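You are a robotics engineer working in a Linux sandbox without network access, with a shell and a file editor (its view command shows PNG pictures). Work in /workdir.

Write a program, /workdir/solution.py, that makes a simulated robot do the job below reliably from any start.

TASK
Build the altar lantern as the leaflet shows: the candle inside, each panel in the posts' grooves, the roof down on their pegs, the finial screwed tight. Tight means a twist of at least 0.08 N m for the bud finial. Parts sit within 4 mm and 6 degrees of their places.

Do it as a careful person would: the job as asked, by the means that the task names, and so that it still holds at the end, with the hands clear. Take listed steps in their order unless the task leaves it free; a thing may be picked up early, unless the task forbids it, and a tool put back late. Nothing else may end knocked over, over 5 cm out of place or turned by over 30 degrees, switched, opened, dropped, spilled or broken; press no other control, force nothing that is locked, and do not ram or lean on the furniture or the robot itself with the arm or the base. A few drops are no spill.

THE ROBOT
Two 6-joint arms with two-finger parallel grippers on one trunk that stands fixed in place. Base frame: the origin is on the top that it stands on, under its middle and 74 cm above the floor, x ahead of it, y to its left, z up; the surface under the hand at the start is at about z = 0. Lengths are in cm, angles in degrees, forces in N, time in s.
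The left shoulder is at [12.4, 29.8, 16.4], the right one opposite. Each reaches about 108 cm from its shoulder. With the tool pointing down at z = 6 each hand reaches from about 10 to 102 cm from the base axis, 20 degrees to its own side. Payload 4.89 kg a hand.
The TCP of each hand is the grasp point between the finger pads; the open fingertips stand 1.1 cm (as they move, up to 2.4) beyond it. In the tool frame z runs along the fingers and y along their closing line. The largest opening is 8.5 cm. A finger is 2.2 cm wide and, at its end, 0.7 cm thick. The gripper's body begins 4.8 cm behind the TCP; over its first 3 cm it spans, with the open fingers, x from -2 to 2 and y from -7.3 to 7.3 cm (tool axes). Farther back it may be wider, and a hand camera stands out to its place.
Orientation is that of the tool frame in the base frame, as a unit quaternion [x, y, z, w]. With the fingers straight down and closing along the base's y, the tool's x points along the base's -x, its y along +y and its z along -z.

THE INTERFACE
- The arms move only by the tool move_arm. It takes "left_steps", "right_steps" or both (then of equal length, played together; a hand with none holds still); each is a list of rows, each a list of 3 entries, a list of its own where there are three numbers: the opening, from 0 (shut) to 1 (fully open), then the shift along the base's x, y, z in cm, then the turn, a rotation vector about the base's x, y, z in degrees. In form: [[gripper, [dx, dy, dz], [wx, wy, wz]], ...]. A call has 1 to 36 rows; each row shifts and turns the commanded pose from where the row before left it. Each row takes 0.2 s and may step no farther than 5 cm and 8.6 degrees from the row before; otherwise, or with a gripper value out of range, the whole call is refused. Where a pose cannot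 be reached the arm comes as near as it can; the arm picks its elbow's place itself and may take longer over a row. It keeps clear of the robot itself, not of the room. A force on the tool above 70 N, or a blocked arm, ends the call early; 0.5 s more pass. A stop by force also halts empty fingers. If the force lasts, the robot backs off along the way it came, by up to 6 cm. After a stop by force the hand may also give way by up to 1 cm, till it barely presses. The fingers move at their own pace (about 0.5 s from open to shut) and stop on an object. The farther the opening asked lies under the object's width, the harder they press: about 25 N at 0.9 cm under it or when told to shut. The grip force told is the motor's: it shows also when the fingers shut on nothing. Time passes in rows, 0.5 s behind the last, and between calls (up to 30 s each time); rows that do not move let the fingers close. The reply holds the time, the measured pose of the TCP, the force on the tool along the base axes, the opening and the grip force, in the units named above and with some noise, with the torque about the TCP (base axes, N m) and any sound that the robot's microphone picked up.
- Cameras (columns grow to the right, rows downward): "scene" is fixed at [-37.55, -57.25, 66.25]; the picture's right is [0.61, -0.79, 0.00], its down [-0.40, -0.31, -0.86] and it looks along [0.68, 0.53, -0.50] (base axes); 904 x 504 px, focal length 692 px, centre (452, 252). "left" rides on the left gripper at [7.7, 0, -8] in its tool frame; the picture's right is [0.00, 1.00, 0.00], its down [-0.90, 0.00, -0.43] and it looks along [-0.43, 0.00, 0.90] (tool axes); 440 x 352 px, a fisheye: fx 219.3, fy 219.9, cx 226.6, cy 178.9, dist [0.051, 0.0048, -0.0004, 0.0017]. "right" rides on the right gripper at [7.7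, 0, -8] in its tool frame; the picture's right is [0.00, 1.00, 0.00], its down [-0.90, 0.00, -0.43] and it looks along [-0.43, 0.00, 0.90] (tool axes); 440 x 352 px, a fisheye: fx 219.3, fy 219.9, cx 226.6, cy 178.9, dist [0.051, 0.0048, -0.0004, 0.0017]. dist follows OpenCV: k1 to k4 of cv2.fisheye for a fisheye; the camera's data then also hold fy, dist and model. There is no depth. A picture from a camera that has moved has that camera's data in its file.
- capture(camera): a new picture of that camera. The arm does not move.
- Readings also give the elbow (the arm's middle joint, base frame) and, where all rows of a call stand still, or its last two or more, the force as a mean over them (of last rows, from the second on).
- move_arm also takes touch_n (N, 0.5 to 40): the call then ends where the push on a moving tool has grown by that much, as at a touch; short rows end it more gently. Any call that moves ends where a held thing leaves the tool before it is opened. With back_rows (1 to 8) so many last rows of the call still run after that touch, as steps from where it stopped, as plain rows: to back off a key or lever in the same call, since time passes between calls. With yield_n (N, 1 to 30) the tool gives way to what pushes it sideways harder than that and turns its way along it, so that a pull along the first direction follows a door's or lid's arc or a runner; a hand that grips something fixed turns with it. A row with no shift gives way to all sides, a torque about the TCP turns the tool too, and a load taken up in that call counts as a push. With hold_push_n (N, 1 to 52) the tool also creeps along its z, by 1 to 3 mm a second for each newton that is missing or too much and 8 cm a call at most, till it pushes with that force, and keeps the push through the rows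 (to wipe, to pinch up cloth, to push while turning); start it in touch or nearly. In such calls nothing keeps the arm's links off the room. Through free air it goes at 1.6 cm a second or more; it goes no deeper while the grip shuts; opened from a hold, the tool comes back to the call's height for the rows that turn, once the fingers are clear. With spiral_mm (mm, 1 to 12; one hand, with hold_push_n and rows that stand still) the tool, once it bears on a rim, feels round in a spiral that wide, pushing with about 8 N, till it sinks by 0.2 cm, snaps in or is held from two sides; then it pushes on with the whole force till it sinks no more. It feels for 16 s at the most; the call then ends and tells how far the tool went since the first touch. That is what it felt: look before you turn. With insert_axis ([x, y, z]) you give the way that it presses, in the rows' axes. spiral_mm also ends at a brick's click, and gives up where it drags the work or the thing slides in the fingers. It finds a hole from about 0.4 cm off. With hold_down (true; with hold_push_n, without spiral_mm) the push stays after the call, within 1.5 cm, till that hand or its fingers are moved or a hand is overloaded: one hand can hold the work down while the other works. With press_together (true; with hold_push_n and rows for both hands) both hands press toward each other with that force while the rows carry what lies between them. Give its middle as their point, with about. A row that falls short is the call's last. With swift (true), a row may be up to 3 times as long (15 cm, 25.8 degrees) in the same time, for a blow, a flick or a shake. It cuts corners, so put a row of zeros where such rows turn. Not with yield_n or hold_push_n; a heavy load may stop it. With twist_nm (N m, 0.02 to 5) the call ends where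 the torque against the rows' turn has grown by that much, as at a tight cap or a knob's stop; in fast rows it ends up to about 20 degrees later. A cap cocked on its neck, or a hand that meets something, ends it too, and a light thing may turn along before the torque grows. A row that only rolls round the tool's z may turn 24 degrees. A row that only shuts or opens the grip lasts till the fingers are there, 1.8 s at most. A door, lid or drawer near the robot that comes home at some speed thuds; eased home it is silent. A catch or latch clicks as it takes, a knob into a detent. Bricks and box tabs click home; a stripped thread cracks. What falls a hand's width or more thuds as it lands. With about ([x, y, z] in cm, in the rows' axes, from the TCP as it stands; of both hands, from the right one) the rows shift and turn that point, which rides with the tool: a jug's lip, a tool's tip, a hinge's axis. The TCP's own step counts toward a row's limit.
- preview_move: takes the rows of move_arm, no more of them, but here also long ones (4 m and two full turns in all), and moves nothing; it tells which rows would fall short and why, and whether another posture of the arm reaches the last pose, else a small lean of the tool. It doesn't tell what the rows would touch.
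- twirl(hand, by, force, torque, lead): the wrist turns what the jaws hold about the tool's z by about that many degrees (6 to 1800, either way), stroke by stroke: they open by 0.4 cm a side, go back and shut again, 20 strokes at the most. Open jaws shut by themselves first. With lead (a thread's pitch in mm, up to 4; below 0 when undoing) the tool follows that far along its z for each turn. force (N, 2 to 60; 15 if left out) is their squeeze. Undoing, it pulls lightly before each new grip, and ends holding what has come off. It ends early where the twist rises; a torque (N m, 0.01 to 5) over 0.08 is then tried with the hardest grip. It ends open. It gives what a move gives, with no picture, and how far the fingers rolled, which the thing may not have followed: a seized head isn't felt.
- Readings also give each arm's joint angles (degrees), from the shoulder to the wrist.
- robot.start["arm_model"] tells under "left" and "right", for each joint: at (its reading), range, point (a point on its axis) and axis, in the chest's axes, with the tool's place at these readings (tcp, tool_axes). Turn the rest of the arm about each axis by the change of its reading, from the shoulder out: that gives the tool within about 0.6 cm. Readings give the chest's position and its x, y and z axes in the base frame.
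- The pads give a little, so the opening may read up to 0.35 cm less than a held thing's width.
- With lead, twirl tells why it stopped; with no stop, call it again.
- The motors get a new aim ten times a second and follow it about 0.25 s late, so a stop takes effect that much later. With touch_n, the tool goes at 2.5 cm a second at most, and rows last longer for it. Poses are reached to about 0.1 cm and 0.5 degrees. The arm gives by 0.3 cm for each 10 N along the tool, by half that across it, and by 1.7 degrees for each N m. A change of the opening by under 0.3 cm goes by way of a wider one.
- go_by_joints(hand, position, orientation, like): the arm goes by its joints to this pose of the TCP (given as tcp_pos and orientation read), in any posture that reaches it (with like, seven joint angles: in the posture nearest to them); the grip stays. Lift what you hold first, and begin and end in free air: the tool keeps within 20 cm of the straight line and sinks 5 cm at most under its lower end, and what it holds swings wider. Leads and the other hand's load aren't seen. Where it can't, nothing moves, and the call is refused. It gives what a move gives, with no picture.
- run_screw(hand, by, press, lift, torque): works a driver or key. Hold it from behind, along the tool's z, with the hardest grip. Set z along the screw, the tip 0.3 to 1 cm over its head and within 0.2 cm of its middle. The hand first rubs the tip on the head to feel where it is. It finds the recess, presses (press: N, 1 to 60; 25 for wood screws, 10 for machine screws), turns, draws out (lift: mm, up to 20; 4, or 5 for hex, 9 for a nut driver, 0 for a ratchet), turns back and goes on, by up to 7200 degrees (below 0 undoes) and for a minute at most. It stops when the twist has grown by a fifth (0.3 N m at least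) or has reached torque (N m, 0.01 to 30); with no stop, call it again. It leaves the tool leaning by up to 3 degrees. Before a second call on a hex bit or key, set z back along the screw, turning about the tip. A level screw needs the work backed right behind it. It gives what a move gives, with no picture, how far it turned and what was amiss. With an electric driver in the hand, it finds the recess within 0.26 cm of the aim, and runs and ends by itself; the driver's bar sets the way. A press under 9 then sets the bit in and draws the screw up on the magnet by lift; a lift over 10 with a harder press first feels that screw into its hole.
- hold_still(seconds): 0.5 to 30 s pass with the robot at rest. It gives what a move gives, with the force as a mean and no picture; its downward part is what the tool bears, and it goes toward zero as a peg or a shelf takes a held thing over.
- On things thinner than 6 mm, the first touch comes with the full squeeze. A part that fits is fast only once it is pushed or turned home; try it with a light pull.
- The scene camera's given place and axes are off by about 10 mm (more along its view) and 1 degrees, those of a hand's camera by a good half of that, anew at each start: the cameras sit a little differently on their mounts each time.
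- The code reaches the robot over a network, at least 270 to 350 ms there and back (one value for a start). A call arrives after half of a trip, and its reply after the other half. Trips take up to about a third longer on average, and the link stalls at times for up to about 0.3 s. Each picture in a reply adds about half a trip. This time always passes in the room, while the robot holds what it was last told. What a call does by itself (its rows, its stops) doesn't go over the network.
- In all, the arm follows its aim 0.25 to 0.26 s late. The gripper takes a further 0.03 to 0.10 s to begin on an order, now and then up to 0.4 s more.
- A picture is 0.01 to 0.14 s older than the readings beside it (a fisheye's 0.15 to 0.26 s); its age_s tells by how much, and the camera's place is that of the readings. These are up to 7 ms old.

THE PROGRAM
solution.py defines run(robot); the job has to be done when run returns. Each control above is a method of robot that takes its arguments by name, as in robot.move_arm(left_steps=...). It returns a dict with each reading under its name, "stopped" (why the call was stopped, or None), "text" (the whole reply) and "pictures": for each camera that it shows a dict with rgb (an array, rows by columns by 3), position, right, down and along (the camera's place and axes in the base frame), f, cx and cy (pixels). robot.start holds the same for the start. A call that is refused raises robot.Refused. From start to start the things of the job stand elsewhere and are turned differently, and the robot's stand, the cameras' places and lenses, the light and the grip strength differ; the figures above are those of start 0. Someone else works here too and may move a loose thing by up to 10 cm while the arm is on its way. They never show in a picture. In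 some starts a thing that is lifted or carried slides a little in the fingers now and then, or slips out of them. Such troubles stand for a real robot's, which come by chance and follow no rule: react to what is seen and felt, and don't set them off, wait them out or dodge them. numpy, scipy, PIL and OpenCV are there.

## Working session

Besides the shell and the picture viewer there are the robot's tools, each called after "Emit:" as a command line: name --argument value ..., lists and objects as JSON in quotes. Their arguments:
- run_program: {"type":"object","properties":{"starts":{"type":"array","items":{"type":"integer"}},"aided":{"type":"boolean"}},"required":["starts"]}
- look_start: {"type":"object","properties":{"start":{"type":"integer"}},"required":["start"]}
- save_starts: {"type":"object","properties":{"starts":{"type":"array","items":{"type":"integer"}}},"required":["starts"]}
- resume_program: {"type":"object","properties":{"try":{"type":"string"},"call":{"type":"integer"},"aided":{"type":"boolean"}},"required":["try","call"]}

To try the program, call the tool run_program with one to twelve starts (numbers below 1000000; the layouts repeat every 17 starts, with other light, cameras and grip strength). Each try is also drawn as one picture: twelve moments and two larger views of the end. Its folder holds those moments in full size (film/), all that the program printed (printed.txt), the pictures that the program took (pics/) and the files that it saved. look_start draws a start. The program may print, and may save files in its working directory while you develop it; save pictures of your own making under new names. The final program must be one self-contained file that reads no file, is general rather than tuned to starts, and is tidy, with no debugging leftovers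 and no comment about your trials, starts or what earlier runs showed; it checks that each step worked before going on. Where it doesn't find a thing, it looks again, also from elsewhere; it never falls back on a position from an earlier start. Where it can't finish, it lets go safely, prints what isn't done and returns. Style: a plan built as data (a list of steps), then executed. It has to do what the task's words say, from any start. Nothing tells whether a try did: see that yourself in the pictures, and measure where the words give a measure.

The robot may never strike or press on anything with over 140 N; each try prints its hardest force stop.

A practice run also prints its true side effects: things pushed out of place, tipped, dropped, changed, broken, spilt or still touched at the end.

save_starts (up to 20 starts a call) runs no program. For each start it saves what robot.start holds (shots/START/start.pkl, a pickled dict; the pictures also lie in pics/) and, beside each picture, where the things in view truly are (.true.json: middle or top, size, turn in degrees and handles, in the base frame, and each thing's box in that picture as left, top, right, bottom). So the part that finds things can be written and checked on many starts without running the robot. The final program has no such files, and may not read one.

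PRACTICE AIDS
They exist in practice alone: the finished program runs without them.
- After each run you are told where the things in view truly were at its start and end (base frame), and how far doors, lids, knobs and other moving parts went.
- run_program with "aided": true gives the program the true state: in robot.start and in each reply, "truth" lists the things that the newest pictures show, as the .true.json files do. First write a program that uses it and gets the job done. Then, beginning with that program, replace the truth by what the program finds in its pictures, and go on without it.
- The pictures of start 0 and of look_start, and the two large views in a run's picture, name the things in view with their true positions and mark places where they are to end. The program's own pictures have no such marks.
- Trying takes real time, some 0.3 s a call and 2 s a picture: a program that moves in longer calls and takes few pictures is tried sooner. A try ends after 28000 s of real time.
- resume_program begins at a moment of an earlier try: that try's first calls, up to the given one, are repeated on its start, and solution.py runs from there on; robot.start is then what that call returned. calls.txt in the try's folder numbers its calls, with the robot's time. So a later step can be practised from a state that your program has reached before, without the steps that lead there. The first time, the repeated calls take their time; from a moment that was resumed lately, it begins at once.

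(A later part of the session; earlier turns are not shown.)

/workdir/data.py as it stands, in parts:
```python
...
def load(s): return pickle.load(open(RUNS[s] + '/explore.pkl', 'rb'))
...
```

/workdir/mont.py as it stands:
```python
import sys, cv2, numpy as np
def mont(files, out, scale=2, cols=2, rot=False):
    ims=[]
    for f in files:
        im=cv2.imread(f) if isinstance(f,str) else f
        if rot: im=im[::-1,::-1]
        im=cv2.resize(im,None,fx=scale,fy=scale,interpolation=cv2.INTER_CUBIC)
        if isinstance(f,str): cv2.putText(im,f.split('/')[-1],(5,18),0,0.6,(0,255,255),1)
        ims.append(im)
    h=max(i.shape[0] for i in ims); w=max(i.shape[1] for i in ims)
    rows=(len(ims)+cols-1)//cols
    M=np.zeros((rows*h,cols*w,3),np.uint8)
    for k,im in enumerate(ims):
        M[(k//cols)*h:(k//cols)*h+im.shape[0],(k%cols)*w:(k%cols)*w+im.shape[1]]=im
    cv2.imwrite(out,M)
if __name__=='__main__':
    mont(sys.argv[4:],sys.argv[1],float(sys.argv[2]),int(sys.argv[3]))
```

```bash
cd /workdir; for d in runs/013*; do echo == $d; grep -E "^INHAND" $d/log.txt | grep -v lifted | sed -E 's/INHAND //; s/ hover//; s/ yaw/ y/; s/ tilt/ t/; s/  +/ /g' | cut -c1-70 | tr '\n' ';'; echo; done; tail -n 22 runs/013_start55/log.txt | cut -c1-330
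```

```text
== runs/013_start106
candle [ 0.01 -0.04 1.06] y -24.9 t 0 w 3.83;post0 [0.08 0.06 5.08] y 0.2 t 0 w 1.97;post1 [-0.08 0.04 5.07] y 0.3 t 0 w 2.01;post2 [0. 0.09 4.97] y 0.1 t 0 w 2.01;post3 [-0.01 -0.03 5.07] y -0.1 t 0 w 2.01;post4 [0.02 0. 5.04] y -0.1 t 0 w 2.01;post5 [-0.02 0.05 4.96] y -0.2 t 0 w 2.02;panel0 [-0.03 -0.05 4.21] y 0.1 t 0 w 0.47;panel1 [-0.08 -0.02 4.2 ] y -0.3 t 0 w 0.48;panel2 [-0.08 -0.01 4.26] y 0.2 t 0 w 0.5;panel3 [-0.03 0. 4.14] y 0.0 t 0 w 0.5;panel4 [0.02 0.04 4.2 ] y -0.1 t 0 w 0.5;panel5 [-0.12 -0.02 4.31] y 0.1 t 0 w 0.47;roof [-0.01 -0.02 2.83] y -86.0 t 0 w 3.41;
== runs/013_start123
candle [-0.03 0. 1.06] y -25.0 t 0 w 3.83;post0 [ 0.02 -0.01 5.05] y 0.0 t 0 w 2.0;post1 [-0.1 -0.02 4.95] y 0.3 t 0 w 1.98;post2 [0.05 0.05 5.03] y 0.4 t 0 w 1.97;post3 [0.03 0.04 5.12] y -0.1 t 0 w 1.99;post4 [0.11 0.05 4.91] y -0.1 t 0 w 2.01;post5 [ 0.04 -0.02 5.01] y -0.5 t 0 w 1.99;panel0 [-0.09 -0.03 4.11] y -0.1 t 0 w 0.47;panel1 [-0.13 -0.05 4.25] y 0.3 t 0 w 0.48;panel2 [0.05 0.02 4.24] y -0.0 t 0 w 0.47;panel3 [0.04 0.02 4.15] y 0.3 t 0 w 0.47;panel4 [ 0.1 -0.06 4.04] y 0.4 t 0 w 0.49;panel5 [0.09 0.07 3.98] y -0.1 t 0 w 0.49;roof [ 0.02 -0.02 2.78] y -85.6 t 0 w 3.41;
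== runs/013_start140
candle [0.08 0.04 0.99] y -25.0 t 0 w 3.83;post0 [0.01 0.05 4.84] y 0.2 t 0 w 2.0;post1 [-0.06 0.08 4.98] y 0.1 t 0 w 1.99;post2 [-0.09 0.07 4.95] y 0.3 t 1 w 2.0;post3 [0.01 0.06 4.96] y 0.4 t 0 w 1.99;post4 [ 0.11 -0.02 5.14] y 1.2 t 0 w 2.02;post5 [-0.05 -0.04 5.14] y 1.1 t 1 w 1.99;panel0 [-0.05 0.01 4.17] y 0.2 t 0 w 0.46;panel1 [0.07 0.02 4.32] y 0.2 t 0 w 0.49;panel2 [ 0.15 -0.02 4.11] y 0.3 t 0 w 0.52;panel3 [0.15 0.03 4.27] y 0.4 t 0 w 0.5;panel4 [0.17 0.02 4.23] y 0.2 t 0 w 0.46;panel5 [ 0.25 -0.01 4.21] y -0.2 t 0 w 0.5;roof [-0.07 0.09 2.78] y -85.2 t 0 w 3.41;
== runs/013_start55
candle [0.08 0.03 1.15] y -25.0 t 0 w 3.77;post0 [0.01 0.01 4.98] y 0.3 t 1 w 2.0;post1 [-0. 0.11 4.87] y -0.3 t 0 w 1.97;post2 [-0.08 0.04 5.31] y 6.3 t 1 w 2.03;post3 [-0.01 -0.08 5.01] y -5.0 t 0 w 2.01;post4 [-0.04 -0.11 5. ] y -0.3 t 0 w 2.02;post5 [-0.11 -0.03 4.89] y -0.2 t 1 w 2.0;panel0 [-0.04 -0. 4.25] y 0.1 t 0 w 0.51;panel1 [-0.04 0.04 4.4 ] y 0.0 t 0 w 0.48;panel2 [-0.01 -0.03 4.15] y 0.3 t 0 w 0.48;panel3 [ 0.04 -0.02 4.13] y 0.0 t 0 w 0.46;panel4 [0.06 0.09 4.36] y 0.1 t 0 w 0.45;panel5 [-0.07 -0.05 4.16] y -0.0 t 0 w 0.46;roof [-0.01 0.01 2.75] y -85.4 t 0 w 3.41;
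== runs/013_start72
candle [0.02 0.01 1.02] y -25.1 t 0 w 3.78;post0 [ 0.06 -0.04 4.97] y -0.9 t 0 w 2.02;post1 [-0.01 0.04 5.05] y 0.2 t 0 w 2.0;post2 [0.1 0.01 4.96] y 0.4 t 0 w 2.0;post3 [-0.01 0.01 4.99] y 0.4 t 0 w 2.02;post4 [-0.04 0.03 5.02] y -0.0 t 0 w 2.02;post5 [ 0.01 -0.04 4.96] y -0.0 t 0 w 1.99;panel0 [-0.12 -0.02 4.13] y 0.1 t 0 w 0.46;panel1 [0.02 0.06 4.19] y -0.4 t 0 w 0.53;panel2 [ 0. -0.06 4.2 ] y -0.2 t 0 w 0.47;panel3 [-0.05 0.02 4.17] y 0.1 t 0 w 0.49;panel4 [-0.05 -0.03 4.17] y -0.1 t 0 w 0.5;panel5 [-0.07 0.03 4.24] y 0.0 t 0 w 0.51;roof [ 0.06 -0. 2.73] y -85.9 t 0 w 3.4;
== runs/013_start89
candle [ 0.14 -0.03 1.22] y -25.0 t 0 w 3.81;post0 [-0.03 -0.05 4.85] y 0.0 t 0 w 1.98;post1 [0.03 0.05 4.95] y 0.3 t 1 w 2.0;post2 [0.02 0.03 4.93] y 0.0 t 0 w 1.99;post3 [ 0.11 -0.05 4.87] y -0.1 t 0 w 2.01;post4 [0.04 0.02 5.06] y 0.8 t 0 w 1.98;post5 [-0.11 -0.01 4.99] y -0.1 t 0 w 1.99;panel0 [-0.08 -0.04 4.17] y 0.1 t 0 w 0.5;panel1 [0.05 0.02 4.26] y 0.2 t 0 w 0.5;panel2 [ 0. -0.05 4.28] y 0.2 t 0 w 0.49;panel3 [-0.07 0.03 4.13] y -0.4 t 0 w 0.49;panel4 [-0.01 0.01 4.07] y 0.1 t 0 w 0.5;panel5 [-0.13 0.01 4.06] y -0.0 t 0 w 0.46;roof [ 0.03 -0.04 2.9 ] y -83.2 t 0 w 3.36;
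   [666] r 2r  pose=[ 22.89 -26.67   9.79  -0.11   0.23] miss=[ 0.85 -0.96  0.49] F=[-0.2 -0.5  0. ] w=4.65 g=0.1  ['head pan, tilt: [-4.3, 62.7]']
      settle [ 0.13  0.71 -0.36] [-0.07  0.24  0.11]
   [668] r 2r  pose=[ 22.97 -26.59   9.79  -0.11   0.23] miss=[ 1.56 -0.66  0.49] F=[ 1.3 -0.3 -0.2] w=4.65 g=0.1  ['head pan, tilt: [-4.3, 62.7]']
      settle [-0.67 -0.09 -0.36] [-0.07  0.24  0.11]
   [669] r 2r  pose=[ 22.89 -26.6    9.85  -0.11   0.23] miss=[ 1.23 -0.7   1.09] F=[ 0.5  0.3 -0.1] w=4.65 g=0.1  ['head pan, tilt: [-4.3, 62.7]']
      settle [ 0.13  0.01 -0.96] [-0.07  0.24  0.11]
   [671] r 14r {'touch_n': 5} pose=[ 22.92 -26.59   7.27  -0.11   0.23] miss=[ 1.53 -0.6  45.29] F=[0.2 0.4 1.3] w=4.65 g=0.0  ["right hand out of reach, approached as far as the arm can: row 6 (row 6: the arm would meet the robot's body; short by 0.4 cm and 0.0 degrees)", 'head pan, tilt: [-4.3, 62.7]']
      settle [ -0.17  -0.09 -45.16] [-0.07  0.24  0.11]
   [672] r 2r  pose=[ 22.92 -26.59   7.28  -0.11   0.23] miss=[ 1.65 -0.54 77.  ] F=[ 0.3 -0.1 -0.1] w=4.65 g=0.0  ["right hand out of reach, approached as far as the arm can: row 1 (row 1: the arm would meet the robot's body; short by 3.3 cm and 0.0 degrees)", 'head pan, tilt: [-4.3, 62.7]']
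      settle [ -0.17  -0.09 -45.26] [-0.07  0.24  0.11]
   [673] r 2r  pose=[ 22.91 -26.61   7.17  -0.11   0.23] miss=[  1.67  -0.67 107.58] F=[-0.5 -0.1 -0.3] w=4.65 g=0.0  ["right hand out of reach, approached as far as the arm can: row 1 (row 1: the arm would meet the robot's body; short by 3.0 cm and 0.0 degrees)", 'head pan, tilt: [-4.3, 62.7]']
      settle [ -0.07   0.11 -44.16] [-0.07  0.24  0.11]
   [674] r 2r  pose=[ 22.92 -26.61   7.17  -0.11   0.23] miss=[  1.82  -0.75 138.49] F=[-0.1  0.1 -0.2] w=4.65 g=0.0  ["right hand out of reach, approached as far as the arm can: row 1 (row 1: the arm would meet the robot's body; short by 3.1 cm and 0.0 degrees)", 'head pan, tilt: [-4.3, 62.7]']
      settle [ -0.17   0.11 -44.16] [-0.07  0.24  0.11]
   [675] r 2r  pose=[ 22.92 -26.61   7.17  -0.11   0.23] miss=[  1.94  -0.83 169.4 ] F=[ 0.1 -0.3 -0.4] w=4.65 g=0.1  ["right hand out of reach, approached as far as the arm can: row 1 (row 1: the arm would meet the robot's body; short by 3.1 cm and 0.0 degrees)", 'head pan, tilt: [-4.3, 62.7]']
      settle [ -0.17   0.11 -44.16] [-0.07  0.24  0.11]
   [676] r 2r  pose=[ 22.92 -26.61   7.17  -0.11   0.23] miss=[  2.06  -0.91 200.31] F=[-0.4 -0.2 -0.9] w=4.65 g=0.0  ["right hand out of reach, approached as far as the arm can: row 1 (row 1: the arm would meet the robot's body; short by 3.1 cm and 0.0 degrees)", 'head pan, tilt: [-4.3, 62.7]']
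      settle [ -0.17   0.11 -44.16] [-0.07  0.24  0.11]
   [678] r 2r  pose=[ 22.91 -26.61   7.17  -0.11   0.23] miss=[  1.96  -0.91 200.31] F=[0.8 0.3 0.3] w=1.82 g=0.2  ['head pan, tilt: [-4.3, 62.7]']
   [681] r 6r  pose=[ 23.01 -26.66  17.19  -0.11   0.35] miss=[  2.95  -1.41 200.51] F=[-0.1 -0.3  0.3] w=1.82 g=0.1  ['head pan, tilt: [-4.3, 62.7]']
INHAND finial lifted [ 0.2   0.04 15.08] yaw -90.9 tilt 0 w 1.82
   [685] r 16r  pose=[38.16 -1.36 48.91 -0.11  0.23] miss=[  2.51  -1.57 199.41] F=[ 0.2 -1.6  0.4] w=1.82 g=0.2  ['head pan, tilt: [-4.3, 62.7]']
```

```bash
cd /workdir; for s in 55 140 89; do echo == $s; grep -E "^INHAND (post|roof)" runs/013_start$s/log.txt | sed -E 's/INHAND //; s/ yaw/ y/; s/ tilt/ t/; s/  +/ /g' | cut -c1-70 | paste - - ; done; grep -B14 -A12 "INHAND post2 lifted" runs/013_start55/log.txt | cut -c1-150; grep -h -oE "\[['\"][^h].*" runs/013*/log.txt | grep -v "out of reach" | grep -v "^\['head" | cut -c1-160 | sort | uniq -c | sort -rn | head
```

```text
== 55
post0 lifted [-0. 0.03 5.01] y -0.1 t 0 w 2.0	post0 hover [0.01 0.01 4.98] y 0.3 t 1 w 2.0
post1 lifted [0.05 0.07 4.94] y -0.0 t 0 w 1.97	post1 hover [-0. 0.11 4.87] y -0.3 t 0 w 1.97
post2 lifted [0.05 0.08 5.04] y 0.0 t 0 w 2.03	post2 hover [-0.08 0.04 5.31] y 6.3 t 1 w 2.03
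post3 lifted [-0.03 0.06 4.98] y -0.2 t 0 w 2.01	post3 hover [-0.01 -0.08 5.01] y -5.0 t 0 w 2.01
post4 lifted [-0.04 0.05 5.01] y 0.0 t 0 w 2.02	post4 hover [-0.04 -0.11 5. ] y -0.3 t 0 w 2.02
post5 lifted [-0.04 0.07 4.89] y -0.1 t 0 w 2.0	post5 hover [-0.11 -0.03 4.89] y -0.2 t 1 w 2.0
roof lifted [-0.04 0.03 2.77] y -85.0 t 0 w 3.41	roof hover [-0.01 0.01 2.75] y -85.4 t 0 w 3.41
== 140
post0 lifted [-0.05 0. 4.91] y 0.1 t 0 w 2.0	post0 hover [0.01 0.05 4.84] y 0.2 t 0 w 2.0
post1 lifted [-0.05 0.06 4.94] y -0.0 t 0 w 1.99	post1 hover [-0.06 0.08 4.98] y 0.1 t 0 w 1.99
post2 lifted [-0.05 0.06 4.91] y -0.2 t 0 w 2.0	post2 hover [-0.09 0.07 4.95] y 0.3 t 1 w 2.0
post3 lifted [-0.1 -0.01 4.97] y 0.9 t 0 w 1.99	post3 hover [0.01 0.06 4.96] y 0.4 t 0 w 1.99
post4 lifted [-0.02 0.09 5.12] y 0.9 t 0 w 2.02	post4 hover [ 0.11 -0.02 5.14] y 1.2 t 0 w 2.02
post5 lifted [-0.05 0.08 5.16] y 0.8 t 0 w 1.99	post5 hover [-0.05 -0.04 5.14] y 1.1 t 1 w 1.99
roof lifted [-0.02 0.01 2.8 ] y -85.0 t 0 w 3.41	roof hover [-0.07 0.09 2.78] y -85.2 t 0 w 3.41
== 89
post0 lifted [ 0.02 -0.02 4.94] y 0.2 t 0 w 1.98	post0 hover [-0.03 -0.05 4.85] y 0.0 t 0 w 1.98
post1 lifted [-0.01 -0. 5. ] y -0.2 t 0 w 2.0	post1 hover [0.03 0.05 4.95] y 0.3 t 1 w 2.0
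post2 lifted [0.06 0.02 4.95] y -0.1 t 0 w 1.99	post2 hover [0.02 0.03 4.93] y 0.0 t 0 w 1.99
post3 lifted [0.05 0.03 4.91] y -0.2 t 0 w 2.01	post3 hover [ 0.11 -0.05 4.87] y -0.1 t 0 w 2.01
post4 lifted [ 0.13 -0.01 5. ] y 1.0 t 0 w 1.98	post4 hover [0.04 0.02 5.06] y 0.8 t 0 w 1.98
post5 lifted [-0.02 0.01 4.99] y -0.1 t 0 w 1.99	post5 hover [-0.11 -0.01 4.99] y -0.1 t 0 w 1.99
roof lifted [0. 0. 2.86] y -85.0 t 0 w 3.4	roof hover [ 0.03 -0.04 2.9 ] y -83.2 t 0 w 3.36
      settle [ 0.58  0.52 -0.09] [-0.22  0.24  0.1 ]
   [148] l 2r  pose=[25.88 17.38 17.58 14.    0.29] miss=[-1.25 -0.49  0.19] F=[-0.4  0.  -0.1] w=3.38 g=0.1  ['head pan, tilt: [-4.3, 62.7]']
      settle [-0.02  0.62 -0.79] [-0.22  0.24  0.1 ]
   [149] l 2r  pose=[25.86 17.5  17.57 14.    0.29] miss=[-1.43  0.28  0.09] F=[-0.5 -1.1  0. ] w=3.38 g=0.0  ['head pan, tilt: [-4.3, 62.7]']
      settle [ 0.18 -0.58 -0.69] [-0.22  0.24  0.1 ]
   [150] l 2r  pose=[25.99 17.47 17.56 14.    0.29] miss=[-0.25  0.38 -0.01] F=[-0.2  0.5 -0.8] w=3.38 g=0.1  ['head pan, tilt: [-4.3, 62.7]']
      settle [-1.12 -0.28 -0.59] [-0.22  0.24  0.1 ]
   [153] l 11r {'touch_n': 5} pose=[25.99 17.45 12.07 14.    0.3 ] miss=[-0.25  0.18  0.09] F=[-1.  -0.4 -0.5] w=3.38 g=0.0  ['head pan, tilt: [-4.3, 
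      settle [-1.12 -0.08 -0.69] [-0.33  0.23  0.1 ]
   [155] l 2r  pose=[25.89 17.45 12.06 14.    0.29] miss=[-0.47  0.24 -0.01] F=[ 0.6  0.4 -1. ] w=3.38 g=0.0  ['head pan, tilt: [-4.3, 62.7]']
      settle [-0.12 -0.08 -0.59] [-0.22  0.24  0.1 ]
   [156] l 2r  pose=[25.87 17.44 12.05 14.    0.13] miss=[-0.67  0.14 -0.11] F=[-0.6  0.2  0. ] w=2.03 g=19.3  ['head pan, tilt: [-4.3, 62.7]']
   [159] l 7r  pose=[25.85 17.42 15.09 14.    0.13] miss=[-0.94 -0.07  0.29] F=[ 0.2  0.3 -0.8] w=2.03 g=18.6  ['head pan, tilt: [-4.3, 62.7]']
   [161] l 7r  pose=[25.96 17.44 27.04 14.    0.14] miss=[ 0.16  0.13 -0.21] F=[0.2 0.8 0.3] w=2.03 g=18.8  ['head pan, tilt: [-4.3, 62.7]']
INHAND post2 lifted [0.05 0.08 5.04] yaw 0.0 tilt 0 w 2.03
   [167] l 20r  pose=[ 34.59   4.47  16.31 119.73  -0.08] miss=[-0.1  -0.44  1.6 ] F=[ 0.  -0.5  0. ] w=2.03 g=19.0  ['head pan, tilt: [-4.3, 62.7]']
INHAND post2 hover [-0.08  0.04  5.31] yaw 6.3 tilt 1 w 2.03
   [169] l 3r  pose=[ 34.6    4.45  15.28 119.73  -0.08] miss=[ 0.   -0.64  1.3 ] F=[-0.1  0.2 -0.1] w=2.03 g=19.0  ['head pan, tilt: [-4.3, 62.7]']
      settle [ 0.22  1.23 -1.3 ] [ 0.3  -0.11  0.27]
   [170] l 2r  pose=[ 34.6    4.56  15.27 119.73  -0.08] miss=[-0.15 -0.21  0.81] F=[-0.1 -0.2 -0.5] w=2.03 g=19.4  ['head pan, tilt: [-4.3, 62.7]']
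      settle [ 0.22  0.13 -1.2 ] [ 0.3  -0.11  0.27]
   [172] l 19r {'touch_n': 4} pose=[ 34.66   4.66  14.91 119.98  -0.03] miss=[ 0.45  0.79 25.21] F=[-0.3 -0.9  0.4] w=2.03 g=19.4 stopped in row 5 (le
POST 2 z 14.91
   [175] l 10r {'hold_push_n': 8} pose=[ 34.68   4.63  14.87 119.89   0.12] miss=[ 0.65  0.49 -0.4 ] F=[-0.1 -1.   6.9] w=2.03 g=19.7  ['head pan, til
POST pushed 2 z 14.87
   [183] l 3r {'hold_push_n': 10, 'spiral_mm': 3} pose=[ 34.28   4.77  13.51 119.47   0.32] miss=[ -3.35   1.89 -14.  ] F=[ 0.1 -1.3 -0.4] w=2.03 g=19
POST spiral 2 z 13.51
     25 ['stops so far: 1, the hardest at 70 N']
      1 ['the left tool went since the first touch: [0.31, 0.05, -0.22]']
      1 ['the left tool went since the first touch: [0.3, 0.0, -0.17]']
      1 ['the left tool went since the first touch: [0.27, -0.01, -0.18]']
      1 ['the left tool went since the first touch: [0.25, 0.09, -0.06]']
      1 ['the left tool went since the first touch: [0.17, 0.21, -1.94]']
      1 ['the left tool went since the first touch: [0.15, 0.18, -1.9]', 'head pan, tilt: [-4.3, 62.7]']
      1 ['the left tool went since the first touch: [0.11, 0.08, -8.07]']
      1 ['the left tool went since the first touch: [0.05, -0.25, -0.18]']
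      1 ['the left tool went since the first touch: [-0.37, 0.15, -1.34]', 'head pan, tilt: [-4.3, 62.7]']
```

```bash
cd /workdir && python3 -c "
import pickle, numpy as np, cv2
from mont import mont
def g(s,t):
    O=pickle.load(open(f'runs/013_start{s}/explore.pkl','rb'))
    o=[o for o in O if o['tag']==t][0]; im=o['pic']['rgb'][140:300,185:275,::-1]/255.
    im=cv2.resize(np.clip(im**0.6*1.5*255,0,255).astype(np.uint8),None,fx=3.2,fy=3.2,interpolation=cv2.INTER_CUBIC); cv2.putText(im,f'{s} {t}',(5,16),0,0.5,(0,255,255),1); return im
mont([g(55,t) for t in ['post2 gripped','post2 lifted','post2 hover','post3 lifted','post3 hover','post4 hover']]+[g(s,t) for s,t in [(72,'post1 hover'),(89,'post1 hover'),(106,'post1 hover'),(123,'panel1 lifted'),(123,'panel1 hover'),(140,'panel5 hover')]],'view/a.png',1,6)
"
```

```text
(no output)
```

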